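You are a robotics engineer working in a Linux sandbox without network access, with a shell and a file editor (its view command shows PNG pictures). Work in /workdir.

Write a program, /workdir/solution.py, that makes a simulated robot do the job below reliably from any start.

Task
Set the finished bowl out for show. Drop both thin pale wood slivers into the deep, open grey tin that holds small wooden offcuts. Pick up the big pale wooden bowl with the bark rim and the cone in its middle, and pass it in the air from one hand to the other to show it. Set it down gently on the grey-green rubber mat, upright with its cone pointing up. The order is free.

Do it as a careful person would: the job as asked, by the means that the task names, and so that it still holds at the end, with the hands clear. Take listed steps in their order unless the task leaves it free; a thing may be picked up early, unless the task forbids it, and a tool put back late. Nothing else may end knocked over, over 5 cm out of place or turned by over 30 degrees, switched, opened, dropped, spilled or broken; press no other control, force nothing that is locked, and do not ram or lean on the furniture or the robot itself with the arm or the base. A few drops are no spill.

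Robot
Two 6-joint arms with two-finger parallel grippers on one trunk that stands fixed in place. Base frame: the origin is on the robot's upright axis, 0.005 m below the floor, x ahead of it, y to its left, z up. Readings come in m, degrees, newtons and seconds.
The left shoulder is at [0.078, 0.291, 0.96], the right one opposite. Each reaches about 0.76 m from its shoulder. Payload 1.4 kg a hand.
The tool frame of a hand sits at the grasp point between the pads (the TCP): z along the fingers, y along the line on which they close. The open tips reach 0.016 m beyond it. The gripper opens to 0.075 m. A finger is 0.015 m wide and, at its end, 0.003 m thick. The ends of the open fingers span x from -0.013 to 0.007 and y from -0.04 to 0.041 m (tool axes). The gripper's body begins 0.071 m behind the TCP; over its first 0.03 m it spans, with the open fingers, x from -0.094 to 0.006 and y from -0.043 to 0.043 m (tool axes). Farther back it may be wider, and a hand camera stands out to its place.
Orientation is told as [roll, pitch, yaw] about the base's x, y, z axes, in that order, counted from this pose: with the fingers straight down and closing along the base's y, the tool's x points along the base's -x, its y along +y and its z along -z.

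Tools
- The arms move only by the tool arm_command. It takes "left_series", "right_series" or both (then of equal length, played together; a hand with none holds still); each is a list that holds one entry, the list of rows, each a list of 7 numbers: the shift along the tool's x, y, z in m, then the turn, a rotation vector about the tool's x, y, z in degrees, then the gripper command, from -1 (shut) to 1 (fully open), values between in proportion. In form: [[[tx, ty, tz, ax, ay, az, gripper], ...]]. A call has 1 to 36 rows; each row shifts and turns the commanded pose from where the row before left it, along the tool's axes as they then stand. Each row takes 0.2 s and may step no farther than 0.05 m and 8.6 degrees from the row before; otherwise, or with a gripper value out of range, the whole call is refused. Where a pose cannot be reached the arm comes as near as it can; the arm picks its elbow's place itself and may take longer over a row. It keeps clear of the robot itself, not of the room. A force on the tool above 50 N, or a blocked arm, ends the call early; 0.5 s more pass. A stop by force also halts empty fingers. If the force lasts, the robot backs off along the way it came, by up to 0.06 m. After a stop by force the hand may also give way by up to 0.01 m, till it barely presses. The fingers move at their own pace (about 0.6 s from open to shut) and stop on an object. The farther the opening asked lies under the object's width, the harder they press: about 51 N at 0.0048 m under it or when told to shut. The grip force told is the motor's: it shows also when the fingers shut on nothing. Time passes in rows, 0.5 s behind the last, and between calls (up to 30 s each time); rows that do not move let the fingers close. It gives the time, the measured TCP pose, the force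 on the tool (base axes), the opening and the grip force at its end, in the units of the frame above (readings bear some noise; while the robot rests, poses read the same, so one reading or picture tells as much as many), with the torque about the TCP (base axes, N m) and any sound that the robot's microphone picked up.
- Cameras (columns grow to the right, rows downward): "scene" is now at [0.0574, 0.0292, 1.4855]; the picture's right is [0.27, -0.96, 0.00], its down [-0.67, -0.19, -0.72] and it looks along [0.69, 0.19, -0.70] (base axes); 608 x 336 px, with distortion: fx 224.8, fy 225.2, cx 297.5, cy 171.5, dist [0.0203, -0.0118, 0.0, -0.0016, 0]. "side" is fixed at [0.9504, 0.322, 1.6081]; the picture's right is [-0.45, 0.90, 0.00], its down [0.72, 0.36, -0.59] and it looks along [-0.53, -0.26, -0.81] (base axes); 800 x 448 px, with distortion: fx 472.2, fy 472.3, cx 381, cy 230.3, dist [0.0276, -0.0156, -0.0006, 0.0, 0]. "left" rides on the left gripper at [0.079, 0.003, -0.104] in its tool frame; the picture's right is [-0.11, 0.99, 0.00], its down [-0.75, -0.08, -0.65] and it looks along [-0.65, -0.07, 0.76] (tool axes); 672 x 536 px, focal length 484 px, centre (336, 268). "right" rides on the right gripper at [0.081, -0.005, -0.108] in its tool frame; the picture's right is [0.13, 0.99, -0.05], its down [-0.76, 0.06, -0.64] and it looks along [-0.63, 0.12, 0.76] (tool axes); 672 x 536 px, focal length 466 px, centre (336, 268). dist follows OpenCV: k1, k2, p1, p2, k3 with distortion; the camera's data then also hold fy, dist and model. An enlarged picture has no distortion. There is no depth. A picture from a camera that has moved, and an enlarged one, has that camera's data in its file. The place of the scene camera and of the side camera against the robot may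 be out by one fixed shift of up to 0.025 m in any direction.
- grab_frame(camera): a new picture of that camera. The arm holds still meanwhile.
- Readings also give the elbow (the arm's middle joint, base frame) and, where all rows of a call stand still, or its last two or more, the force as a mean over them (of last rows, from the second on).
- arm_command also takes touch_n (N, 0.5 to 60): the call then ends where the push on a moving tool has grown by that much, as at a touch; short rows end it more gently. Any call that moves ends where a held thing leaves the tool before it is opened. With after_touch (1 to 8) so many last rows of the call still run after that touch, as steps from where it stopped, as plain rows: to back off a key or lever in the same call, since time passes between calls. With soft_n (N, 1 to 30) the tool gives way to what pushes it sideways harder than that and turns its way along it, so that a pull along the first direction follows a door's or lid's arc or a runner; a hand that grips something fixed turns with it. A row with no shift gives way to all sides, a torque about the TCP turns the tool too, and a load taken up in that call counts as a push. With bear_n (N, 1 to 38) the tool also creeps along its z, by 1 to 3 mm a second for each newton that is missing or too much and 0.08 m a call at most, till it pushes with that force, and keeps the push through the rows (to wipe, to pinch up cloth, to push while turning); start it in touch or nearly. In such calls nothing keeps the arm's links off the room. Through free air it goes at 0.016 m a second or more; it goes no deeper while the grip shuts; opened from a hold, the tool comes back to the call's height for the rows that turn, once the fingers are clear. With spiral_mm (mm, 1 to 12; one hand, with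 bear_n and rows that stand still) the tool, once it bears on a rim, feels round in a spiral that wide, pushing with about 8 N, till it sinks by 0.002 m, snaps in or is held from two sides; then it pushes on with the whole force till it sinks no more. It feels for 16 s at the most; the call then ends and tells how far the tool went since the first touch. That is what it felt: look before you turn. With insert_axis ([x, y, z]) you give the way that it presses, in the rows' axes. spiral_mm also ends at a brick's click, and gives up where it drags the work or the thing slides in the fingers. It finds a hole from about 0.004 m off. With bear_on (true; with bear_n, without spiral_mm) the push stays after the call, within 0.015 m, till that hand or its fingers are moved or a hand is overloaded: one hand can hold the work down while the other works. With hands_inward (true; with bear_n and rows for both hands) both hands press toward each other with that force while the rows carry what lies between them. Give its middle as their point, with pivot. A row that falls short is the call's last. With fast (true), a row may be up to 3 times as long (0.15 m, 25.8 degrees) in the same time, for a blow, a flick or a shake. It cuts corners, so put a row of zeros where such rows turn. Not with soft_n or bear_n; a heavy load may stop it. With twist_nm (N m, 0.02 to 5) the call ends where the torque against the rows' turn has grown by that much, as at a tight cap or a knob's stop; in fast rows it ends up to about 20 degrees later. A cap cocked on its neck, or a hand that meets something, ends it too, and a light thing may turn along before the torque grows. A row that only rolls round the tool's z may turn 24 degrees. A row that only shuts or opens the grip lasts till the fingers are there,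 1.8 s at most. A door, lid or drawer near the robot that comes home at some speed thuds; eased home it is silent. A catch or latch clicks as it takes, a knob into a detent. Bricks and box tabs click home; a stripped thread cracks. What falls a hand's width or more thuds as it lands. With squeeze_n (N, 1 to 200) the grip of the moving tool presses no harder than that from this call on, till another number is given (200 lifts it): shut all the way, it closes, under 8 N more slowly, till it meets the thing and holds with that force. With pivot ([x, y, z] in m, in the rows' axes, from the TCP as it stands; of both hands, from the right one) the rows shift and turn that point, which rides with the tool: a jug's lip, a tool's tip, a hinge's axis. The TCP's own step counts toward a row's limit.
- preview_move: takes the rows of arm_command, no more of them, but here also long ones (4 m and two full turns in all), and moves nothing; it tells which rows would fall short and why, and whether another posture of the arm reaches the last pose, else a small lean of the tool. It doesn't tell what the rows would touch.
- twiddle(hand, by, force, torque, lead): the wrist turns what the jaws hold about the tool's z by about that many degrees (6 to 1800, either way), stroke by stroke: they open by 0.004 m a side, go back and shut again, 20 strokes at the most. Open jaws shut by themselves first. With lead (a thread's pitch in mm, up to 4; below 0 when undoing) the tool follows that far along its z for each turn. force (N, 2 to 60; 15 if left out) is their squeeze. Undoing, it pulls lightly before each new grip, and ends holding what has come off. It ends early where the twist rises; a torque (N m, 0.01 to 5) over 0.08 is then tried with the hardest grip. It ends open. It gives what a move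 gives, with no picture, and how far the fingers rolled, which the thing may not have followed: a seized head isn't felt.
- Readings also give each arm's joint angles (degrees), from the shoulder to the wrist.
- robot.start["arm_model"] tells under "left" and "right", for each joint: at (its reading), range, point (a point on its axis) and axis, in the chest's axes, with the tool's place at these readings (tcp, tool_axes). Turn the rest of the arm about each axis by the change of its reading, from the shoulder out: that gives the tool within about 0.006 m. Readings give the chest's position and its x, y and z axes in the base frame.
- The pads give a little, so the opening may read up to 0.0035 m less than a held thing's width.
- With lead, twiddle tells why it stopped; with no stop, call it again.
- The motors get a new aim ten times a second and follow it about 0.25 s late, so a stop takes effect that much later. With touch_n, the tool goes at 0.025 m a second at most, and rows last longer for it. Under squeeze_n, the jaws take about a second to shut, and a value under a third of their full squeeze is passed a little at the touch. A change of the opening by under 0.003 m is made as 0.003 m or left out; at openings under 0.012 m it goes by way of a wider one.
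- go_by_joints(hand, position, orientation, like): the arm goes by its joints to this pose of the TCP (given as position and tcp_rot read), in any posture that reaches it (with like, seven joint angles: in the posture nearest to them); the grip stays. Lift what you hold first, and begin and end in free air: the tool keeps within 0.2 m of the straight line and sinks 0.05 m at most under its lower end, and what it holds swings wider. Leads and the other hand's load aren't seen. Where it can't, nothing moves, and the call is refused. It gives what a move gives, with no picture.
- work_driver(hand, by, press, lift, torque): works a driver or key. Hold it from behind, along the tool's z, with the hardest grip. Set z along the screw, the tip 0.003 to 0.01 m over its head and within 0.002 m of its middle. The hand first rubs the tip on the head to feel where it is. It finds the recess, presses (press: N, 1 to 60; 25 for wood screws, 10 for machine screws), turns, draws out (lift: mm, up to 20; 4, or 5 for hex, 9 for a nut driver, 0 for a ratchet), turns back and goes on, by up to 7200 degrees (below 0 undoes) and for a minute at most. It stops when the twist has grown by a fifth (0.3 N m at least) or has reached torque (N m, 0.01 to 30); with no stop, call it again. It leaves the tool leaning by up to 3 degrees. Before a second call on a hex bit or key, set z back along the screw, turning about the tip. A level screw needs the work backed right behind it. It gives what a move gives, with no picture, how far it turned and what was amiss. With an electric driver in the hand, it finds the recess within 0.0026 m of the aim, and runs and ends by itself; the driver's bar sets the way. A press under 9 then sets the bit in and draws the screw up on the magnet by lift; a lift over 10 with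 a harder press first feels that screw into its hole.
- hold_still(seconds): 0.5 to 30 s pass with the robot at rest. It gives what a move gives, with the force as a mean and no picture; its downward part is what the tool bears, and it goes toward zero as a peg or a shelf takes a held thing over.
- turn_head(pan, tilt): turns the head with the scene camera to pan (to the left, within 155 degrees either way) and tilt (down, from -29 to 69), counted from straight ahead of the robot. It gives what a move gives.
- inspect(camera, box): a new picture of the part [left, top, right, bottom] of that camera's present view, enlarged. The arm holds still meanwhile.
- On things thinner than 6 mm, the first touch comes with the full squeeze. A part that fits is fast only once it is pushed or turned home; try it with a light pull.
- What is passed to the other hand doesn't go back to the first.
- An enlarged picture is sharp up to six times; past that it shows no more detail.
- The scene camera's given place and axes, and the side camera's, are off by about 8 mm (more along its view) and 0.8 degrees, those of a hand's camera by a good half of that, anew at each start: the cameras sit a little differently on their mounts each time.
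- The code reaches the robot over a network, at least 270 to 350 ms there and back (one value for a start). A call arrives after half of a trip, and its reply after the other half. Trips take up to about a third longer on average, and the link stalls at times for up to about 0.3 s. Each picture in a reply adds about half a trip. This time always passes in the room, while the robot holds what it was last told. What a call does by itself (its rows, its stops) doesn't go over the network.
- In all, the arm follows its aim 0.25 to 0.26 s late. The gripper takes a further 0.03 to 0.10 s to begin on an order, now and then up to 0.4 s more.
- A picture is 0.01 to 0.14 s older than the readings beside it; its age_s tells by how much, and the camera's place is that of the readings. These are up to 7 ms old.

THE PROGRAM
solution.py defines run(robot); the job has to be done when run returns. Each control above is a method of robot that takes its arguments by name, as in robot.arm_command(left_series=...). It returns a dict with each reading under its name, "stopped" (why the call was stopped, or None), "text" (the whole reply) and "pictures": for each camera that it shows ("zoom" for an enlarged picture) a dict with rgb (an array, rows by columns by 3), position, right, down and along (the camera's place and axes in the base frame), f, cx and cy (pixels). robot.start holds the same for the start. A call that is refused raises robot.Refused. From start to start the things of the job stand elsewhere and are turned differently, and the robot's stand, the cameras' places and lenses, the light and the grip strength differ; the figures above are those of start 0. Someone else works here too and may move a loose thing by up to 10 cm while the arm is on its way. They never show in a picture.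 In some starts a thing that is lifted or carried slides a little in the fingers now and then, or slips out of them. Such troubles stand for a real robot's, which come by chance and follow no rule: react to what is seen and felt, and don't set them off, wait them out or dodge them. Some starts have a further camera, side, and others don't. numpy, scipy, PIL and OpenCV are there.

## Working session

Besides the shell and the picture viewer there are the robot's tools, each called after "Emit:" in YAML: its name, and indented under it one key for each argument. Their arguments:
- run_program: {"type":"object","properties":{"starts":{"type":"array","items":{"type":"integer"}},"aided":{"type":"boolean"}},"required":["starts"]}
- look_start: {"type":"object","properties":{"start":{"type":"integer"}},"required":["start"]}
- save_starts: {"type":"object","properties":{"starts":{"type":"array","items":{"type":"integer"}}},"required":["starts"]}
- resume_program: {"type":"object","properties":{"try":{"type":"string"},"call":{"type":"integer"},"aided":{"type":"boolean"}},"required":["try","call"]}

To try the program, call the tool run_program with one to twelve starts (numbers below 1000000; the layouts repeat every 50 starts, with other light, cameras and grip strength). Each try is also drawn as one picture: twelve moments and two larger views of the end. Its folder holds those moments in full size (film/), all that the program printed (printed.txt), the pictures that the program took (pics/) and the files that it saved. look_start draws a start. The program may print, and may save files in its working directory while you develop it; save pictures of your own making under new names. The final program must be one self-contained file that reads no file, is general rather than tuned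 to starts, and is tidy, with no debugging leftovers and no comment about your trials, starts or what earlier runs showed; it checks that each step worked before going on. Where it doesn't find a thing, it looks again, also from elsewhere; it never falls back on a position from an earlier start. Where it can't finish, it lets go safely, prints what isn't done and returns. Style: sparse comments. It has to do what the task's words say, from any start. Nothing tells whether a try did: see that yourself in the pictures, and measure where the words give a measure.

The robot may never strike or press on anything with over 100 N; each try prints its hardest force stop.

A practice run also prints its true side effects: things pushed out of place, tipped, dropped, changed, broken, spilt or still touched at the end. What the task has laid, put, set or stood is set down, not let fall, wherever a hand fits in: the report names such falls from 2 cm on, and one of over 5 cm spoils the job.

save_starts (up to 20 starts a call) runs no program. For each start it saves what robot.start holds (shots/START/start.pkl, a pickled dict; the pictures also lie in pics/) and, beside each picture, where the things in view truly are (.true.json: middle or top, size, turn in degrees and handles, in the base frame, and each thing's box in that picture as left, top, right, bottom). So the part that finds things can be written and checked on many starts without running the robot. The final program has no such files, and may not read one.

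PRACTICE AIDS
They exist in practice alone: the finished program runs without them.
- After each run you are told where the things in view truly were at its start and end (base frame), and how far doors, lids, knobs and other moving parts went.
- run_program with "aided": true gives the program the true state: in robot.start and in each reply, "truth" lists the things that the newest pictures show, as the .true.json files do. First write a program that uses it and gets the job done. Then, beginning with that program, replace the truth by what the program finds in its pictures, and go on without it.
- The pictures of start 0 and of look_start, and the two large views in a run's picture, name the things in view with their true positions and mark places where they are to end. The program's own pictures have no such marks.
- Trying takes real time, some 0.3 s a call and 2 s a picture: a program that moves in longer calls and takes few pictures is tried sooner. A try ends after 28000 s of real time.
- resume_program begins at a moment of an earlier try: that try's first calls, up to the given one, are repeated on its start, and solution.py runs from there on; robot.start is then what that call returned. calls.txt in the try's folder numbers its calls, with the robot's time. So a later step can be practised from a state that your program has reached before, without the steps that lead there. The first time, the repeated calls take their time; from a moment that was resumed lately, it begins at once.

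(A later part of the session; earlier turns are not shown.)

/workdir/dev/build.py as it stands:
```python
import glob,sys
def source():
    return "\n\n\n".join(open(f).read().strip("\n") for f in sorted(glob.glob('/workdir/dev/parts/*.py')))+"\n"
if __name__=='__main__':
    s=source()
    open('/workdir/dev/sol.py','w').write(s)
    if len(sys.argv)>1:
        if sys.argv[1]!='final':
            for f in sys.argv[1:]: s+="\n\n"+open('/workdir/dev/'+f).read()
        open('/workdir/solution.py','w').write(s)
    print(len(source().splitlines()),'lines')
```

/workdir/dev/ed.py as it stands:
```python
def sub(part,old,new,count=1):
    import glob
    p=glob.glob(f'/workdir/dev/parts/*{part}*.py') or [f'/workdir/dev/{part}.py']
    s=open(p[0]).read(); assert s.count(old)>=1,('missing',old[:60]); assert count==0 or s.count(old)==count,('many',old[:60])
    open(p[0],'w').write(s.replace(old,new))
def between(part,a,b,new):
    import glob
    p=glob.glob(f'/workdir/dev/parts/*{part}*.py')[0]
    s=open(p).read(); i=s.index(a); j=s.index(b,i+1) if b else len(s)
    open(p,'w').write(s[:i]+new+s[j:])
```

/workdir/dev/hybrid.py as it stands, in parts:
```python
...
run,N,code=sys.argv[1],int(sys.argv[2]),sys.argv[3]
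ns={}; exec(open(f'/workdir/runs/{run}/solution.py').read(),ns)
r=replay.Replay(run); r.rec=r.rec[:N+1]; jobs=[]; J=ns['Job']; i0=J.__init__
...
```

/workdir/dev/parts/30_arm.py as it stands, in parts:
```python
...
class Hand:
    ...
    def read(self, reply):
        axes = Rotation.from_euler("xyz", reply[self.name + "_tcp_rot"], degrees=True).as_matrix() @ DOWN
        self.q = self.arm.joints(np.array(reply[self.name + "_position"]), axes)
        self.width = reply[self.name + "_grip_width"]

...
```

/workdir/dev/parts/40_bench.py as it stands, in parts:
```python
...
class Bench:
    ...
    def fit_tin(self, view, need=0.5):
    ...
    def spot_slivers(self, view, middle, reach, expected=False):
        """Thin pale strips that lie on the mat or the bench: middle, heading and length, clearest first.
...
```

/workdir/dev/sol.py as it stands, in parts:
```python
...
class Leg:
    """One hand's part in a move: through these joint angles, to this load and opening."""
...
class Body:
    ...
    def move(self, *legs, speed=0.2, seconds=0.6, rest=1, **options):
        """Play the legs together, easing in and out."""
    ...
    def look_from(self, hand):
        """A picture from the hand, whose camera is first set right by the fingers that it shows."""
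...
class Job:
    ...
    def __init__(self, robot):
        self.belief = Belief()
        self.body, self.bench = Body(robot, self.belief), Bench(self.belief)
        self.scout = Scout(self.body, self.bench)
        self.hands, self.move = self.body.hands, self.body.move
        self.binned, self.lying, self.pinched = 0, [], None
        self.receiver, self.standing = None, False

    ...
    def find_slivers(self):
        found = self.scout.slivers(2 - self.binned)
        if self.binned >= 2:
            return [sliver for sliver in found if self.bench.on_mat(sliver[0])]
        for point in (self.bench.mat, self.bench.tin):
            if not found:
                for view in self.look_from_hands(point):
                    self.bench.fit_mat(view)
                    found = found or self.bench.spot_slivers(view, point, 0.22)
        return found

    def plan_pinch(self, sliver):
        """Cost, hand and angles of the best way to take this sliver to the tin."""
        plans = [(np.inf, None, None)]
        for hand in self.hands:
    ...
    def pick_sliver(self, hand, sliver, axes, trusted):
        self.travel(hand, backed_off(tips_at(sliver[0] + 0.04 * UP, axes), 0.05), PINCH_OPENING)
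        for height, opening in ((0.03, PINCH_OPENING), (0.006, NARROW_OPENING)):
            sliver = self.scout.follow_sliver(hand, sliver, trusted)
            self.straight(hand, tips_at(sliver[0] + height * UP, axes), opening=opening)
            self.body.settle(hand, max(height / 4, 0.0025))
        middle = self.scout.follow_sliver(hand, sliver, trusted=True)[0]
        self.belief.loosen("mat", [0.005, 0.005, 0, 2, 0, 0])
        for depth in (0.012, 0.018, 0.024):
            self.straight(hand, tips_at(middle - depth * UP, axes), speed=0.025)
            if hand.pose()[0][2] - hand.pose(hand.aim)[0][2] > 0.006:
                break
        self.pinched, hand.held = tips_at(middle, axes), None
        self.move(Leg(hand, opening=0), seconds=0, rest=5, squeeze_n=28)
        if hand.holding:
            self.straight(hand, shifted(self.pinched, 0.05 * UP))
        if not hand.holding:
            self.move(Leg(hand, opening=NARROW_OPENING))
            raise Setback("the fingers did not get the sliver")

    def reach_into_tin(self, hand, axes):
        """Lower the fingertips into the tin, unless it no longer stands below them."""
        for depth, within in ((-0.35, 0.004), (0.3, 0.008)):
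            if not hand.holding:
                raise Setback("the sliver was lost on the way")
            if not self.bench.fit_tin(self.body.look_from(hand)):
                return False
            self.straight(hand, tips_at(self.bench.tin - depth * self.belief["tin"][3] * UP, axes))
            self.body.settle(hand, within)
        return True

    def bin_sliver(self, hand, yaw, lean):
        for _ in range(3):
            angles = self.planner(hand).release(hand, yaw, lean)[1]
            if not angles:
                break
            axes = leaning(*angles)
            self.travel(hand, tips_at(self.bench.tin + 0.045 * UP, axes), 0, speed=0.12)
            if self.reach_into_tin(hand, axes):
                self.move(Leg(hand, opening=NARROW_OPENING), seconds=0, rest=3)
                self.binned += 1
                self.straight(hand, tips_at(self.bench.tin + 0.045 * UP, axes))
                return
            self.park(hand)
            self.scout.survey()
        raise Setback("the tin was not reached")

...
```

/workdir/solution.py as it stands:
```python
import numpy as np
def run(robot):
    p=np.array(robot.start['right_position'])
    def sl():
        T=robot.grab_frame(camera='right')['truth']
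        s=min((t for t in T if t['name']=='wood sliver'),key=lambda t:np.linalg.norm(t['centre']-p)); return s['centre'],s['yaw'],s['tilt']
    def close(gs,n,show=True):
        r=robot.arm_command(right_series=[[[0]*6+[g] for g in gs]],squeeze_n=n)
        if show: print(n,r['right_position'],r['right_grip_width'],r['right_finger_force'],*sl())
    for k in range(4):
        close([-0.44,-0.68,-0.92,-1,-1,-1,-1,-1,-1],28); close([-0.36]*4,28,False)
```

Emit:
resume_program:
  try: "020_start72"
  call: 56
  aided: true

```text
start 72: the program ran to its end; ended at 124 s after 12 calls; force stops 0; side effects: bowl mat is still touched; picture: runs/022_start72/film.png
truly, at the start (base frame, m): wood sliver middle [0.494, 0.064, 0.778], turned -2.0 degrees; scrap tin middle [0.555, -0.303, 0.8], turned -55.0 degrees; wood sliver middle [0.488, -0.023, 0.778], turned -2.0 degrees; volcano bowl middle [0.628, 0.268, 0.83], turned -9.0 degrees; rubber mat top [0.52, 0.023, 0.776], turned -4.0 degrees; rubber mat middle [0.52, 0.023, 0.774], turned -2.0 degrees; parted off stub middle [0.534, -0.305, 0.788], turned -55.0 degrees; glue bottle middle [0.412, -0.448, 0.863], turned -47.0 degrees; parted off stub middle [0.564, -0.284, 0.788], turned -55.0 degrees; parted off stub middle [0.567, -0.32, 0.786], turned -55.0 degrees
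truly, at the end (base frame, m): wood sliver middle [0.517, 0.064, 0.778], turned -2.0 degrees; scrap tin middle [0.555, -0.303, 0.8], turned -55.0 degrees; wood sliver middle [0.55, -0.291, 0.78], turned -36.0 degrees; volcano bowl middle [0.628, 0.268, 0.83], turned -9.0 degrees; rubber mat top [0.52, 0.023, 0.776], turned -4.0 degrees; rubber mat middle [0.52, 0.023, 0.774], turned -2.0 degrees; top drawer middle [0.641, 0.349, 0.646], slid to 0.0 (shut 0.0, open 0.348); parted off stub middle [0.564, -0.284, 0.788], turned -55.0 degrees; parted off stub middle [0.534, -0.305, 0.788], turned -55.0 degrees; deionised water bottle middle [0.777, -0.166, 0.894], turned 29.0 degrees; parted off stub middle [0.567, -0.32, 0.786], turned -55.0 degrees; second drawer middle [0.641, 0.349, 0.523], slid to 0.0 (shut 0.0, open 0.348); oil applicator middle [0.713, -0.298, 0.791], turned -26.0 degrees; lid middle [0.777, -0.166, 1.009], turned 29.0 degrees
truly, parts that move: top drawer slides from 0 (shut) to 348 (open) mm: 0 at the start, 0 to 0 on the way, 0 at the end; bench cupboard door turns from 0 (shut) to 100 (open) degrees: 0 at the start, 0 to 0 on the way, 0 at the end; second drawer slides from 0 (shut) to 348 (open) mm: 0 at the start, 0 to 0 on the way, 0 at the end
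28 [0.4903, 0.0625, 0.7927] 0.0069 50.5 [0.508, 0.067, 0.779] 0.0 3
28 [0.4925, 0.0633, 0.7926] 0.0063 36.2 [0.516, 0.066, 0.778] -2.0 0
28 [0.4923, 0.0618, 0.7926] 0.0063 47.6 [0.516, 0.065, 0.779] -1.0 2
28 [0.4929, 0.0615, 0.7928] 0.0059 52.9 [0.517, 0.064, 0.778] -2.0 1
```

```bash
cd /workdir; python - <<'E'
s=open('solution.py').read()
s=s[:s.index('    for k in')]+'''    print(sl())
    for k in range(2):
        close([-1]*6,6); close([-1]*3,28); close([-0.36]*4,28,False)
'''
open('solution.py','w').write(s)
E
```

```text
(no output)
```

Emit:
resume_program:
  try: "020_start72"
  call: 56
  aided: true

```text
start 72: the program ran to its end; ended at 117 s after 11 calls; force stops 0; side effects: bowl mat is still touched; picture: runs/023_start72/film.png
truly, at the start (base frame, m): wood sliver middle [0.494, 0.064, 0.778], turned -2.0 degrees; scrap tin middle [0.555, -0.303, 0.8], turned -55.0 degrees; wood sliver middle [0.488, -0.023, 0.778], turned -2.0 degrees; volcano bowl middle [0.628, 0.268, 0.83], turned -9.0 degrees; rubber mat top [0.52, 0.023, 0.776], turned -4.0 degrees; rubber mat middle [0.52, 0.023, 0.774], turned -2.0 degrees; parted off stub middle [0.534, -0.305, 0.788], turned -55.0 degrees; glue bottle middle [0.412, -0.448, 0.863], turned -47.0 degrees; parted off stub middle [0.564, -0.284, 0.788], turned -55.0 degrees; parted off stub middle [0.567, -0.32, 0.786], turned -55.0 degrees
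truly, at the end (base frame, m): wood sliver middle [0.492, 0.065, 0.778], turned 0.0 degrees; scrap tin middle [0.555, -0.303, 0.8], turned -55.0 degrees; wood sliver middle [0.55, -0.291, 0.78], turned -36.0 degrees; volcano bowl middle [0.628, 0.268, 0.83], turned -9.0 degrees; rubber mat top [0.52, 0.023, 0.776], turned -4.0 degrees; rubber mat middle [0.52, 0.023, 0.774], turned -2.0 degrees; top drawer middle [0.641, 0.349, 0.646], slid to 0.0 (shut 0.0, open 0.348); parted off stub middle [0.564, -0.284, 0.788], turned -55.0 degrees; parted off stub middle [0.534, -0.305, 0.788], turned -55.0 degrees; deionised water bottle middle [0.777, -0.166, 0.894], turned 29.0 degrees; parted off stub middle [0.567, -0.32, 0.786], turned -55.0 degrees; second drawer middle [0.641, 0.349, 0.523], slid to 0.0 (shut 0.0, open 0.348); oil applicator middle [0.713, -0.298, 0.791], turned -26.0 degrees; lid middle [0.777, -0.166, 1.009], turned 29.0 degrees
truly, parts that move: top drawer slides from 0 (shut) to 348 (open) mm: 0 at the start, 0 to 0 on the way, 0 at the end; second drawer slides from 0 (shut) to 348 (open) mm: 0 at the start, 0 to 0 on the way, 0 at the end
([0.494, 0.064, 0.778], -2.0, 0)
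6 [0.4905, 0.0622, 0.7926] 0.0083 24.8 [0.492, 0.067, 0.779] 1.0 2
28 [0.4905, 0.0622, 0.7926] 0.0083 25.2 [0.492, 0.067, 0.779] 1.0 2
6 [0.4907, 0.061, 0.7928] 0.0083 22.1 [0.492, 0.065, 0.778] 0.0 0
28 [0.4907, 0.061, 0.7928] 0.0083 43.7 [0.492, 0.065, 0.778] 0.0 0
```

Emit:
resume_program:
  try: "015_start17"
  call: 55
  aided: true

```text
start 17: the program ran to its end; ended at 117 s after 11 calls; force stops 0; side effects: bowl mat is still touched; picture: runs/024_start17/film.png
truly, at the start (base frame, m): wood sliver middle [0.449, 0.122, 0.742], turned 1.0 degrees; scrap tin middle [0.564, -0.111, 0.762], turned -109.0 degrees; wood sliver middle [0.447, 0.04, 0.742], turned 1.0 degrees; volcano bowl middle [0.44, 0.415, 0.792], turned 96.0 degrees; rubber mat top [0.476, 0.085, 0.741], turned -1.0 degrees; rubber mat middle [0.476, 0.085, 0.738], turned 1.0 degrees; parted off stub middle [0.558, -0.129, 0.75], turned -109.0 degrees; lid middle [0.563, -0.289, 0.868], turned -72.0 degrees; parted off stub middle [0.583, -0.107, 0.752], turned -109.0 degrees; penetrating oil can middle [0.563, -0.289, 0.806], turned -72.0 degrees
truly, at the end (base frame, m): wood sliver middle [0.456, 0.121, 0.742], turned 2.0 degrees; scrap tin middle [0.564, -0.111, 0.762], turned -109.0 degrees; wood sliver middle [0.569, -0.1, 0.744], turned 48.0 degrees; volcano bowl middle [0.44, 0.415, 0.792], turned 96.0 degrees; rubber mat top [0.476, 0.085, 0.741], turned -1.0 degrees; rubber mat middle [0.476, 0.085, 0.738], turned 1.0 degrees; parted off stub middle [0.583, -0.107, 0.752], turned -109.0 degrees; parted off stub middle [0.558, -0.129, 0.75], turned -109.0 degrees; polish can middle [0.745, 0.045, 0.78], turned -34.0 degrees; polish cap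 middle [0.745, 0.045, 0.831], turned -34.0 degrees; oil applicator middle [0.661, -0.119, 0.756], turned 59.0 degrees; top drawer middle [0.547, 0.445, 0.617], slid to 0.0 (shut 0.0, open 0.332); oil bottle middle [0.708, 0.435, 0.806], turned 88.0 degrees; bench cupboard door middle [0.385, -0.087, 0.405], turned to 0.0 degrees (shut 0.0, open 100.0); lid middle [0.708, 0.435, 0.872], turned 88.0 degrees; second drawer middle [0.547, 0.445, 0.499], slid to 0.0 (shut 0.0, open 0.332)
truly, parts that move: bench cupboard door turns from 0 (shut) to 100 (open) degrees: 0 at the start, 0 to 0 on the way, 0 at the end; top drawer slides from 0 (shut) to 332 (open) mm: 0 at the start, 0 to 0 on the way, 0 at the end; second drawer slides from 0 (shut) to 332 (open) mm: 0 at the start, 0 to 0 on the way, 0 at the end
([0.449, 0.122, 0.742], 1.0, 0)
6 [0.4389, 0.1277, 0.7632] 0.0071 20.8 [0.454, 0.122, 0.743] 1.0 3
28 [0.4401, 0.1296, 0.7636] 0.007 29.0 [0.455, 0.123, 0.743] 1.0 3
6 [0.4408, 0.1277, 0.7633] 0.0075 5.1 [0.456, 0.122, 0.743] 2.0 0
28 [0.4407, 0.128, 0.7632] 0.0068 39.1 [0.456, 0.122, 0.743] 2.0 0
```

```bash
cd /workdir/dev; cat > /tmp/e.py <<'E'
from ed import *
sub('70_job','''        self.move(Leg(hand, opening=0), seconds=0, rest=5, squeeze_n=28)
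''','''        # Shut softly first, as a tapered sliver darts out from between fast fingers.
        for squeeze, rest in ((6, 3), (28, 0)):
            self.move(Leg(hand, [hand.aim], opening=0), seconds=0, rest=rest, squeeze_n=squeeze)
''')
sub('70_job','self.binned, self.lying, self.pinched = 0, [], None\n','self.binned, self.lying = 0, []\n        self.pinched, self.over_tin = None, False\n')
sub('70_job','''                    found = found or self.bench.spot_slivers(view, point, 0.22)
        return found
''','''                    found = found or self.bench.spot_slivers(view, point, 0.22)
        # One that was lost right over the tin, and shows nowhere else, has fallen in.
        self.binned += self.over_tin and self.binned + len(found) < 2
        self.over_tin = False
        return found
''')
sub('70_job','''            if not self.bench.fit_tin(self.body.look_from(hand)):
                return False
''','''            self.over_tin = self.bench.fit_tin(self.body.look_from(hand)) > 0
            if not self.over_tin:
                return False
''')
sub('70_job','''                self.binned += 1
''','''                self.binned, self.over_tin = self.binned + 1, False
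''')
E
PYTHONPATH=. python /tmp/e.py; python build.py dbg.py
```

```text
1689 lines
```

Emit:
run_program:
  starts: [73,74,75,76,78,79,80,81,82,83,84,85]
  aided: true

```text
start 73: the program ran to its end; ended at 254 s after 141 calls; force stops 0; side effects: none; picture: runs/025_start73/film.png
truly, at the start (base frame, m): wood sliver middle [0.474, -0.117, 0.758], turned 6.0 degrees; scrap tin middle [0.485, -0.361, 0.778], turned -150.0 degrees; wood sliver middle [0.48, -0.201, 0.758], turned 6.0 degrees; volcano bowl middle [0.495, 0.198, 0.808], turned 85.0 degrees; rubber mat top [0.505, -0.153, 0.756], turned 4.0 degrees; parted off stub middle [0.484, -0.341, 0.769], turned -150.0 degrees; parted off stub middle [0.468, -0.37, 0.766], turned -150.0 degrees; parted off stub middle [0.501, -0.37, 0.766], turned -150.0 degrees; rubber mat middle [0.505, -0.153, 0.754], turned 6.0 degrees; mount board show card middle [0.697, -0.36, 0.752], turned -87.0 degrees
truly, at the end (base frame, m): wood sliver middle [0.479, -0.354, 0.764], turned -10.0 degrees; scrap tin middle [0.485, -0.361, 0.778], turned -150.0 degrees; wood sliver middle [0.49, -0.353, 0.759], turned 3.0 degrees; volcano bowl middle [0.494, -0.148, 0.812], turned -20.0 degrees; rubber mat top [0.505, -0.152, 0.756], turned 4.0 degrees; parted off stub middle [0.468, -0.37, 0.766], turned -150.0 degrees
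truly, parts that move: bench cupboard door turns from 0 (shut) to 100 (open) degrees: 0 at the start, 0 to 0 on the way, 0 at the end; top drawer slides from 0 (shut) to 335 (open) mm: 0 at the start, 0 to 0 on the way, 0 at the end; second drawer slides from 0 (shut) to 335 (open) mm: 0 at the start, 0 to 0 on the way, 0 at the end
Done.

start 74: the program ran to its end; ended at 259 s after 137 calls; force stops 0; side effects: none; picture: runs/025_start74/film.png
truly, at the start (base frame, m): wood sliver middle [0.495, 0.044, 0.772], turned -1.0 degrees; scrap tin middle [0.48, -0.235, 0.792], turned 146.0 degrees; wood sliver middle [0.49, -0.041, 0.772], turned -1.0 degrees; volcano bowl middle [0.509, 0.331, 0.823], turned -107.0 degrees; rubber mat top [0.521, 0.005, 0.77], turned -3.0 degrees; parted off stub middle [0.464, -0.225, 0.779], turned 146.0 degrees; parted off stub middle [0.478, -0.255, 0.78], turned 146.0 degrees; rubber mat middle [0.521, 0.005, 0.768], turned -1.0 degrees
truly, at the end (base frame, m): wood sliver middle [0.483, -0.242, 0.777], turned -5.0 degrees; scrap tin middle [0.48, -0.235, 0.792], turned 146.0 degrees; wood sliver middle [0.47, -0.24, 0.771], turned 2.0 degrees; volcano bowl middle [0.519, 0.003, 0.827], turned 163.0 degrees; rubber mat top [0.521, 0.005, 0.77], turned -3.0 degrees
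truly, parts that move: bench cupboard door turns from 0 (shut) to 100 (open) degrees: 0 at the start, 0 to 0 on the way, 0 at the end; top drawer slides from 0 (shut) to 340 (open) mm: 0 at the start, 0 to 0 on the way, 0 at the end; second drawer slides from 0 (shut) to 340 (open) mm: 0 at the start, 0 to 0 on the way, 0 at the end
Done.

start 75: the program ran to its end; ended at 239 s after 134 calls; force stops 0; side effects: none; picture: runs/025_start75/film.png
truly, at the start (base frame, m): wood sliver middle [0.453, -0.102, 0.861], turned 3.0 degrees; scrap tin middle [0.604, -0.371, 0.885], turned -169.0 degrees; wood sliver middle [0.454, -0.199, 0.861], turned 3.0 degrees; volcano bowl middle [0.458, 0.242, 0.918], turned -84.0 degrees; rubber mat top [0.485, -0.145, 0.859], turned 1.0 degrees; rubber mat middle [0.485, -0.145, 0.856], turned 3.0 degrees; parted off stub middle [0.582, -0.375, 0.87], turned -169.0 degrees; parted off stub middle [0.612, -0.349, 0.871], turned -169.0 degrees; parted off stub middle [0.62, -0.388, 0.87], turned -169.0 degrees; glue bottle middle [0.401, 0.621, 0.94], turned -79.0 degrees; oil applicator middle [0.671, -0.207, 0.875], turned 17.0 degrees; felt wax applicator middle [0.738, -0.34, 0.875], turned 14.0 degrees; mount board show card middle [0.747, -0.462, 0.854], turned -83.0 degrees; bench cupboard door middle [0.387, -0.181, 0.468], turned to 0.0 degrees (shut 0.0, open 100.0); top drawer middle [0.535, 0.45, 0.714], slid to 0.0 (shut 0.0, open 0.386); polish can middle [0.721, -0.005, 0.906], turned 109.0 degrees
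truly, at the end (base frame, m): wood sliver middle [0.608, -0.363, 0.864], turned -31.0 degrees; scrap tin middle [0.604, -0.371, 0.885], turned -169.0 degrees; wood sliver middle [0.613, -0.366, 0.86], turned -4.0 degrees; volcano bowl middle [0.488, -0.145, 0.924], turned -114.0 degrees; rubber mat top [0.486, -0.144, 0.859], turned 1.0 degrees; glue bottle middle [0.401, 0.621, 0.94], turned -79.0 degrees
truly, parts that move: bench cupboard door turns from 0 (shut) to 100 (open) degrees: 0 at the start, 0 to 0 on the way, 0 at the end; top drawer slides from 0 (shut) to 386 (open) mm: 0 at the start, 0 to 0 on the way, 0 at the end; second drawer slides from 0 (shut) to 386 (open) mm: 0 at the start, 0 to 0 on the way, 0 at the end
Done.

start 76: the program ran to its end; ended at 281 s after 151 calls; force stops 0; side effects: none; picture: runs/025_start76/film.png
truly, at the start (base frame, m): wood sliver middle [0.473, -0.053, 0.865], turned -1.0 degrees; scrap tin middle [0.5, -0.386, 0.888], turned -132.0 degrees; wood sliver middle [0.468, -0.15, 0.865], turned -1.0 degrees; volcano bowl middle [0.507, 0.268, 0.923], turned 80.0 degrees; rubber mat top [0.503, -0.098, 0.863], turned -3.0 degrees; parted off stub middle [0.493, -0.365, 0.877], turned -132.0 degrees; parted off stub middle [0.485, -0.402, 0.874], turned -132.0 degrees; rubber mat middle [0.503, -0.098, 0.861], turned -1.0 degrees; felt wax applicator middle [0.675, -0.373, 0.879], turned -66.0 degrees; lid middle [0.512, 0.582, 1.001], turned 2.0 degrees; oil applicator middle [0.707, -0.29, 0.879], turned 65.0 degrees; oil bottle middle [0.512, 0.582, 0.932], turned 2.0 degrees; mount board show card middle [0.717, -0.486, 0.859], turned -89.0 degrees; rubber stamp middle [0.777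, -0.511, 0.9], turned -97.0 degrees; bench cupboard door middle [0.384, -0.149, 0.472], turned to 0.0 degrees (shut 0.0, open 100.0)
truly, at the end (base frame, m): wood sliver middle [0.505, -0.379, 0.864], turned 19.0 degrees; scrap tin middle [0.5, -0.386, 0.888], turned -132.0 degrees; wood sliver middle [0.479, -0.378, 0.867], turned -14.0 degrees; volcano bowl middle [0.502, -0.094, 0.928], turned -10.0 degrees; rubber mat top [0.504, -0.094, 0.863], turned -3.0 degrees; lid middle [0.512, 0.582, 1.001], turned 2.0 degrees; oil bottle middle [0.512, 0.582, 0.932], turned 2.0 degrees; parted off stub middle [0.485, -0.403, 0.874], turned -132.0 degrees; parted off stub middle [0.493, -0.364, 0.877], turned -132.0 degrees; parted off stub middle [0.522, -0.391, 0.875], turned -131.0 degrees
truly, parts that move: bench cupboard door turns from 0 (shut) to 100 (open) degrees: 0 at the start, 0 to 0 on the way, 0 at the end; top drawer slides from 0 (shut) to 387 (open) mm: 0 at the start, 0 to 0 on the way, 0 at the end; second drawer slides from 0 (shut) to 387 (open) mm: 0 at the start, 0 to 0 on the way, 0 at the end
Setback: the sliver no longer lies where it lay.
Done.

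start 78: the program ran to its end; ended at 254 s after 138 calls; force stops 0; side effects: none; picture: runs/025_start78/film.png
truly, at the start (base frame, m): wood sliver middle [0.445, 0.189, 0.854], turned 1.0 degrees; scrap tin middle [0.463, -0.081, 0.877], turned -32.0 degrees; wood sliver middle [0.443, 0.093, 0.854], turned 1.0 degrees; volcano bowl middle [0.424, 0.514, 0.911], turned 103.0 degrees; rubber mat top [0.476, 0.146, 0.852], turned -1.0 degrees; parted off stub middle [0.444, -0.092, 0.865], turned -32.0 degrees; parted off stub middle [0.482, -0.093, 0.862], turned -32.0 degrees; parted off stub middle [0.464, -0.059, 0.865], turned -32.0 degrees; oil bottle middle [0.618, -0.176, 0.925], turned 20.0 degrees; lid middle [0.618, -0.176, 0.999], turned 20.0 degrees; felt wax applicator middle [0.682, -0.271, 0.869], turned -20.0 degrees; oil applicator middle [0.668, -0.108, 0.869], turned 42.0 degrees; mount board show card middle [0.754, -0.353, 0.848], turned -83.0 degrees; top drawer middle [0.529, 0.56, 0.709], slid to 0.0 (shut 0.0, open 0.382)
truly, at the end (base frame, m): wood sliver middle [0.461, -0.087, 0.857], turned -62.0 degrees; scrap tin middle [0.463, -0.081, 0.877], turned -32.0 degrees; wood sliver middle [0.463, -0.089, 0.853], turned -67.0 degrees; volcano bowl middle [0.473, 0.14, 0.917], turned 28.0 degrees; rubber mat top [0.476, 0.146, 0.852], turned -1.0 degrees
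truly, parts that move: top drawer slides from 0 (shut) to 382 (open) mm: 0 at the start, 0 to 0 on the way, 0 at the end; bench cupboard door turns from 0 (shut) to 100 (open) degrees: 0 at the start, 0 to 0 on the way, 0 at the end; second drawer slides from 0 (shut) to 382 (open) mm: 0 at the start, 0 to 0 on the way, 0 at the end
Done.

start 79: the program ran to its end; ended at 304 s after 155 calls; force stops 0; side effects: none; picture: runs/025_start79/film.png
truly, at the start (base frame, m): wood sliver middle [0.568, -0.066, 0.789], turned 0.0 degrees; scrap tin middle [0.509, -0.296, 0.81], turned 48.0 degrees; wood sliver middle [0.565, -0.153, 0.789], turned 0.0 degrees; volcano bowl middle [0.66, 0.189, 0.841], turned 84.0 degrees; rubber mat top [0.596, -0.106, 0.787], turned -2.0 degrees; parted off stub middle [0.489, -0.292, 0.799], turned 48.0 degrees; parted off stub middle [0.523, -0.281, 0.797], turned 48.0 degrees; parted off stub middle [0.516, -0.315, 0.8], turned 48.0 degrees; rubber mat middle [0.596, -0.106, 0.785], turned 0.0 degrees
truly, at the end (base frame, m): wood sliver middle [0.511, -0.302, 0.788], turned 17.0 degrees; scrap tin middle [0.509, -0.296, 0.81], turned 48.0 degrees; wood sliver middle [0.525, -0.297, 0.792], turned -7.0 degrees; volcano bowl middle [0.577, -0.109, 0.846], turned -66.0 degrees; rubber mat top [0.596, -0.106, 0.787], turned -2.0 degrees
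truly, parts that move: bench cupboard door turns from 0 (shut) to 100 (open) degrees: 0 at the start, 0 to 0 on the way, 0 at the end; top drawer slides from 0 (shut) to 349 (open) mm: 0 at the start, 0 to 0 on the way, 0 at the end
Setback: the sliver no longer lies where it lay.
Done.

start 80: the program ran to its end; ended at 272 s after 138 calls; force stops 0; side effects: none; picture: runs/025_start80/film.png
truly, at the start (base frame, m): wood sliver middle [0.442, -0.022, 0.764], turned -7.0 degrees; scrap tin middle [0.424, -0.31, 0.785], turned -35.0 degrees; wood sliver middle [0.428, -0.105, 0.764], turned -7.0 degrees; volcano bowl middle [0.532, 0.194, 0.815], turned 165.0 degrees; rubber mat top [0.463, -0.063, 0.763], turned -9.0 degrees; parted off stub middle [0.426, -0.291, 0.772], turned -35.0 degrees; parted off stub middle [0.407, -0.319, 0.774], turned -35.0 degrees; rubber mat middle [0.463, -0.063, 0.76], turned -7.0 degrees; parted off stub middle [0.44, -0.322, 0.772], turned -35.0 degrees; oil applicator middle [0.593, -0.256, 0.776], turned -28.0 degrees; felt wax applicator middle [0.563, -0.342, 0.776], turned -10.0 degrees
truly, at the end (base frame, m): wood sliver middle [0.43, -0.309, 0.766], turned -3.0 degrees; scrap tin middle [0.424, -0.31, 0.785], turned -35.0 degrees; wood sliver middle [0.436, -0.298, 0.768], turned 42.0 degrees; volcano bowl middle [0.47, -0.081, 0.82], turned 106.0 degrees; rubber mat top [0.464, -0.063, 0.763], turned -9.0 degrees; parted off stub middle [0.406, -0.32, 0.774], turned -35.0 degrees; parted off stub middle [0.44, -0.322, 0.772], turned -35.0 degrees; parted off stub middle [0.426, -0.286, 0.772], turned -34.0 degrees
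truly, parts that move: bench cupboard door turns from 0 (shut) to 100 (open) degrees: 0 at the start, 0 to 0 on the way, 0 at the end; top drawer slides from 0 (shut) to 338 (open) mm: 0 at the start, 0 to 0 on the way, 0 at the end; second drawer slides from 0 (shut) to 338 (open) mm: 0 at the start, 0 to 0 on the way, 0 at the end; third drawer slides from 0 (shut) to 338 (open) mm: 0 at the start, 0 to 0 on the way, 0 at the end
Done.

start 81: the program ran to its end; ended at 271 s after 152 calls; force stops 0; side effects: none; picture: runs/025_start81/film.png
truly, at the start (base frame, m): wood sliver middle [0.502, -0.026, 0.774], turned 8.0 degrees; scrap tin middle [0.621, -0.323, 0.795], turned -85.0 degrees; wood sliver middle [0.511, -0.112, 0.774], turned 8.0 degrees; volcano bowl middle [0.535, 0.203, 0.826], turned -173.0 degrees; rubber mat top [0.535, -0.061, 0.772], turned 6.0 degrees; rubber mat middle [0.535, -0.061, 0.77], turned 8.0 degrees; parted off stub middle [0.602, -0.315, 0.786], turned -85.0 degrees; parted off stub middle [0.637, -0.311, 0.783], turned -85.0 degrees; parted off stub middle [0.623, -0.343, 0.781], turned -85.0 degrees
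truly, at the end (base frame, m): wood sliver middle [0.627, -0.33, 0.776], turned -5.0 degrees; scrap tin middle [0.621, -0.323, 0.795], turned -85.0 degrees; wood sliver middle [0.628, -0.324, 0.78], turned -49.0 degrees; volcano bowl middle [0.539, -0.061, 0.831], turned 157.0 degrees; rubber mat top [0.535, -0.059, 0.772], turned 6.0 degrees
truly, parts that move: bench cupboard door turns from 0 (shut) to 100 (open) degrees: 0 at the start, 0 to 0 on the way, 0 at the end; top drawer slides from 0 (shut) to 347 (open) mm: 0 at the start, 0 to 0 on the way, 0 at the end; second drawer slides from 0 (shut) to 347 (open) mm: 0 at the start, 0 to 0 on the way, 0 at the end
Setback: the sliver no longer lies where it lay.
Done.

start 82: the program ran to its end; ended at 248 s after 135 calls; force stops 0; side effects: none; picture: runs/025_start82/film.png
truly, at the start (base frame, m): wood sliver middle [0.448, 0.111, 0.771], turned 0.0 degrees; scrap tin middle [0.447, -0.175, 0.792], turned 133.0 degrees; wood sliver middle [0.444, 0.024, 0.771], turned 0.0 degrees; volcano bowl middle [0.503, 0.346, 0.823], turned -167.0 degrees; rubber mat top [0.475, 0.071, 0.769], turned -2.0 degrees; parted off stub middle [0.441, -0.195, 0.781], turned 133.0 degrees; parted off stub middle [0.467, -0.17, 0.781], turned 133.0 degrees; rubber mat middle [0.475, 0.071, 0.767], turned 0.0 degrees; lid middle [0.545, -0.339, 1.004], turned -156.0 degrees; deionised water bottle middle [0.545, -0.339, 0.888], turned -156.0 degrees
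truly, at the end (base frame, m): wood sliver middle [0.447, -0.182, 0.775], turned -12.0 degrees; scrap tin middle [0.447, -0.175, 0.792], turned 133.0 degrees; wood sliver middle [0.428, -0.18, 0.77], turned -153.0 degrees; volcano bowl middle [0.475, 0.068, 0.828], turned 164.0 degrees; rubber mat top [0.479, 0.078, 0.769], turned -3.0 degrees; lid middle [0.545, -0.339, 1.004], turned -156.0 degrees
truly, parts that move: bench cupboard door turns from 0 (shut) to 100 (open) degrees: 0 at the start, 0 to 0 on the way, 0 at the end; top drawer slides from 0 (shut) to 347 (open) mm: 0 at the start, 0 to 0 on the way, 0 at the end; second drawer slides from 0 (shut) to 347 (open) mm: 0 at the start, 0 to 0 on the way, 0 at the end; direction switch turns from 0 (shut) to 50 (open) degrees: 50 at the start, 50 to 50 on the way, 50 at the end; third drawer slides from 0 (shut) to 347 (open) mm: 0 at the start, 0 to 0 on the way, 0 at the end
Done.

start 83: the program ran to its end; ended at 269 s after 153 calls; force stops 0; side effects: none; picture: runs/025_start83/film.png
truly, at the start (base frame, m): wood sliver middle [0.403, -0.026, 0.787], turned 6.0 degrees; scrap tin middle [0.432, -0.245, 0.808], turned 5.0 degrees; wood sliver middle [0.409, -0.114, 0.787], turned 6.0 degrees; volcano bowl middle [0.433, 0.236, 0.839], turned -83.0 degrees; rubber mat top [0.435, -0.063, 0.785], turned 4.0 degrees; rubber mat middle [0.435, -0.063, 0.782], turned 6.0 degrees; parted off stub middle [0.42, -0.228, 0.796], turned 5.0 degrees; parted off stub middle [0.423, -0.264, 0.797], turned 5.0 degrees; parted off stub middle [0.452, -0.244, 0.795], turned 5.0 degrees; felt wax applicator middle [0.606, -0.199, 0.799], turned 5.0 degrees; oil applicator middle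 [0.623, -0.106, 0.799], turned 28.0 degrees
truly, at the end (base frame, m): wood sliver middle [0.43, -0.246, 0.799], turned 10.0 degrees; scrap tin middle [0.432, -0.245, 0.808], turned 5.0 degrees; wood sliver middle [0.411, -0.25, 0.793], turned 13.0 degrees; volcano bowl middle [0.438, -0.064, 0.844], turned -128.0 degrees; rubber mat top [0.435, -0.063, 0.785], turned 4.0 degrees; lid middle [0.419, 0.546, 0.919], turned 170.0 degrees; penetrating oil can middle [0.419, 0.546, 0.853], turned 170.0 degrees; parted off stub middle [0.423, -0.264, 0.797], turned 5.0 degrees
truly, parts that move: bench cupboard door turns from 0 (shut) to 100 (open) degrees: 0 at the start, 0 to 0 on the way, 0 at the end; top drawer slides from 0 (shut) to 351 (open) mm: 0 at the start, 0 to 0 on the way, 0 at the end; second drawer slides from 0 (shut) to 351 (open) mm: 0 at the start, 0 to 0 on the way, 0 at the end
Setback: the sliver no longer lies where it lay.
Done.

start 84: the program ran to its end; ended at 296 s after 153 calls; force stops 0; side effects: none; picture: runs/025_start84/film.png
truly, at the start (base frame, m): wood sliver middle [0.464, 0.078, 0.763], turned 3.0 degrees; scrap tin middle [0.482, -0.196, 0.784], turned -64.0 degrees; wood sliver middle [0.466, -0.006, 0.763], turned 3.0 degrees; volcano bowl middle [0.454, 0.335, 0.814], turned 97.0 degrees; rubber mat top [0.493, 0.041, 0.762], turned 1.0 degrees; parted off stub middle [0.462, -0.194, 0.774], turned -64.0 degrees; rubber mat middle [0.493, 0.041, 0.759], turned 3.0 degrees; parted off stub middle [0.493, -0.179, 0.772], turned -64.0 degrees; parted off stub middle [0.49, -0.214, 0.77], turned -64.0 degrees; oil applicator middle [0.632, -0.157, 0.775], turned 71.0 degrees
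truly, at the end (base frame, m): wood sliver middle [0.48, -0.207, 0.768], turned 39.0 degrees; scrap tin middle [0.482, -0.196, 0.784], turned -64.0 degrees; wood sliver middle [0.498, -0.197, 0.762], turned 13.0 degrees; volcano bowl middle [0.503, 0.04, 0.819], turned -8.0 degrees; rubber mat top [0.493, 0.041, 0.762], turned 1.0 degrees; lid middle [0.51, 0.633, 0.902], turned 106.0 degrees
truly, parts that move: bench cupboard door turns from 0 (shut) to 100 (open) degrees: 0 at the start, 0 to 0 on the way, 0 at the end; top drawer slides from 0 (shut) to 339 (open) mm: 0 at the start, 0 to 0 on the way, 0 at the end; second drawer slides from 0 (shut) to 339 (open) mm: 0 at the start, 0 to 0 on the way, 0 at the end
Setback: the sliver no longer lies where it lay.
Done.

start 85: the program ran to its end; ended at 280 s after 147 calls; force stops 0; side effects: none; picture: runs/025_start85/film.png
truly, at the start (base frame, m): wood sliver middle [0.489, 0.087, 0.768], turned 3.0 degrees; scrap tin middle [0.496, -0.148, 0.788], turned -101.0 degrees; wood sliver middle [0.491, 0.002, 0.768], turned 3.0 degrees; volcano bowl middle [0.467, 0.419, 0.818], turned 105.0 degrees; rubber mat top [0.518, 0.049, 0.766], turned 1.0 degrees; parted off stub middle [0.48, -0.135, 0.779], turned -101.0 degrees; parted off stub middle [0.492, -0.167, 0.775], turned -101.0 degrees; parted off stub middle [0.514, -0.141, 0.776], turned -101.0 degrees; lid middle [0.502, -0.306, 0.895], turned -109.0 degrees; rubber mat middle [0.518, 0.049, 0.763], turned 3.0 degrees; oil bottle middle [0.502, -0.306, 0.83], turned -109.0 degrees
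truly, at the end (base frame, m): wood sliver middle [0.49, -0.151, 0.778], turned 20.0 degrees; scrap tin middle [0.496, -0.148, 0.788], turned -101.0 degrees; wood sliver middle [0.501, -0.155, 0.766], turned -14.0 degrees; volcano bowl middle [0.515, 0.047, 0.823], turned 76.0 degrees; rubber mat top [0.518, 0.049, 0.766], turned 1.0 degrees; lid middle [0.502, -0.306, 0.895], turned -109.0 degrees
truly, parts that move: bench cupboard door turns from 0 (shut) to 100 (open) degrees: 0 at the start, 0 to 0 on the way, 0 at the end; top drawer slides from 0 (shut) to 341 (open) mm: 0 at the start, 0 to 0 on the way, 0 at the end; second drawer slides from 0 (shut) to 341 (open) mm: 0 at the start, 0 to 0 on the way, 0 at the end
Done.
```

```bash
cd /workdir/dev && python slo.py 025; python build.py final && wc /workdir/solution.py && awk 'length>120' /workdir/solution.py | wc -l
```

```text
12 79 L56 lean30 al4 ac0 h20 t1 w8.0/46
12 79 L35 lean35 al14 ac1 h17 t0 w6.1/27
13 74 L54 lean25 al-2 ac0 h18 t1 w7.7/39
13 80 L55 lean20 al2 ac-1 h22 t0 w7.9/26
14 84 L56 lean20 al2 ac2 h18 t1 w7.8/39
14 81 L56 lean25 al2 ac1 h21 t0 w8.0/25
14 73 L54 lean20 al-1 ac2 h18 t0 w7.7/28
15 85 L56 lean30 al-1 ac0 h18 t1 w8.1/27
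15 82 L57 lean35 al1 ac-2 h18 t2 w7.9/32
16 83 L58 lean20 al-0 ac-2 h22 t0 w8.1/30
16 78 L61 lean20 al2 ac1 h20 t14 w8.6/28
16 76 L62 lean20 al1 ac2 h20 t2 w9.0/27
17 75 L65 lean20 al-2 ac1 h23 t14 w9.3/24
20 84 L35 lean20 al6 ac1 h19 t0 w7.7/39
23 80 L34 lean20 al3 ac-1 h21 t0 w7.7/44
24 82 L36 lean20 al3 ac-1 h23 t1 w7.9/28
24 74 L34 lean20 al1 ac1 h19 t1 w7.7/27
25 73 L34 lean20 al1 ac2 h17 t0 w7.7/29
25 85 L35 lean20 al-1 ac1 h20 t1 w7.8/36
26 81 L35 lean20 al-0 ac2 h18 t5 w7.7/42
27 83 L36 lean15 al-0 ac-1 h21 t0 w8.1/28
28 78 L38 lean20 al-1 ac0 h17 t13 w8.6/29
24 margin pct [13. 14. 17.] long 0.5797995077267869 1.8222175590158707 short 1.9835202157528526 4.128600777769273
1689 lines
 1689  9235 82263 /workdir/solution.py
0
```

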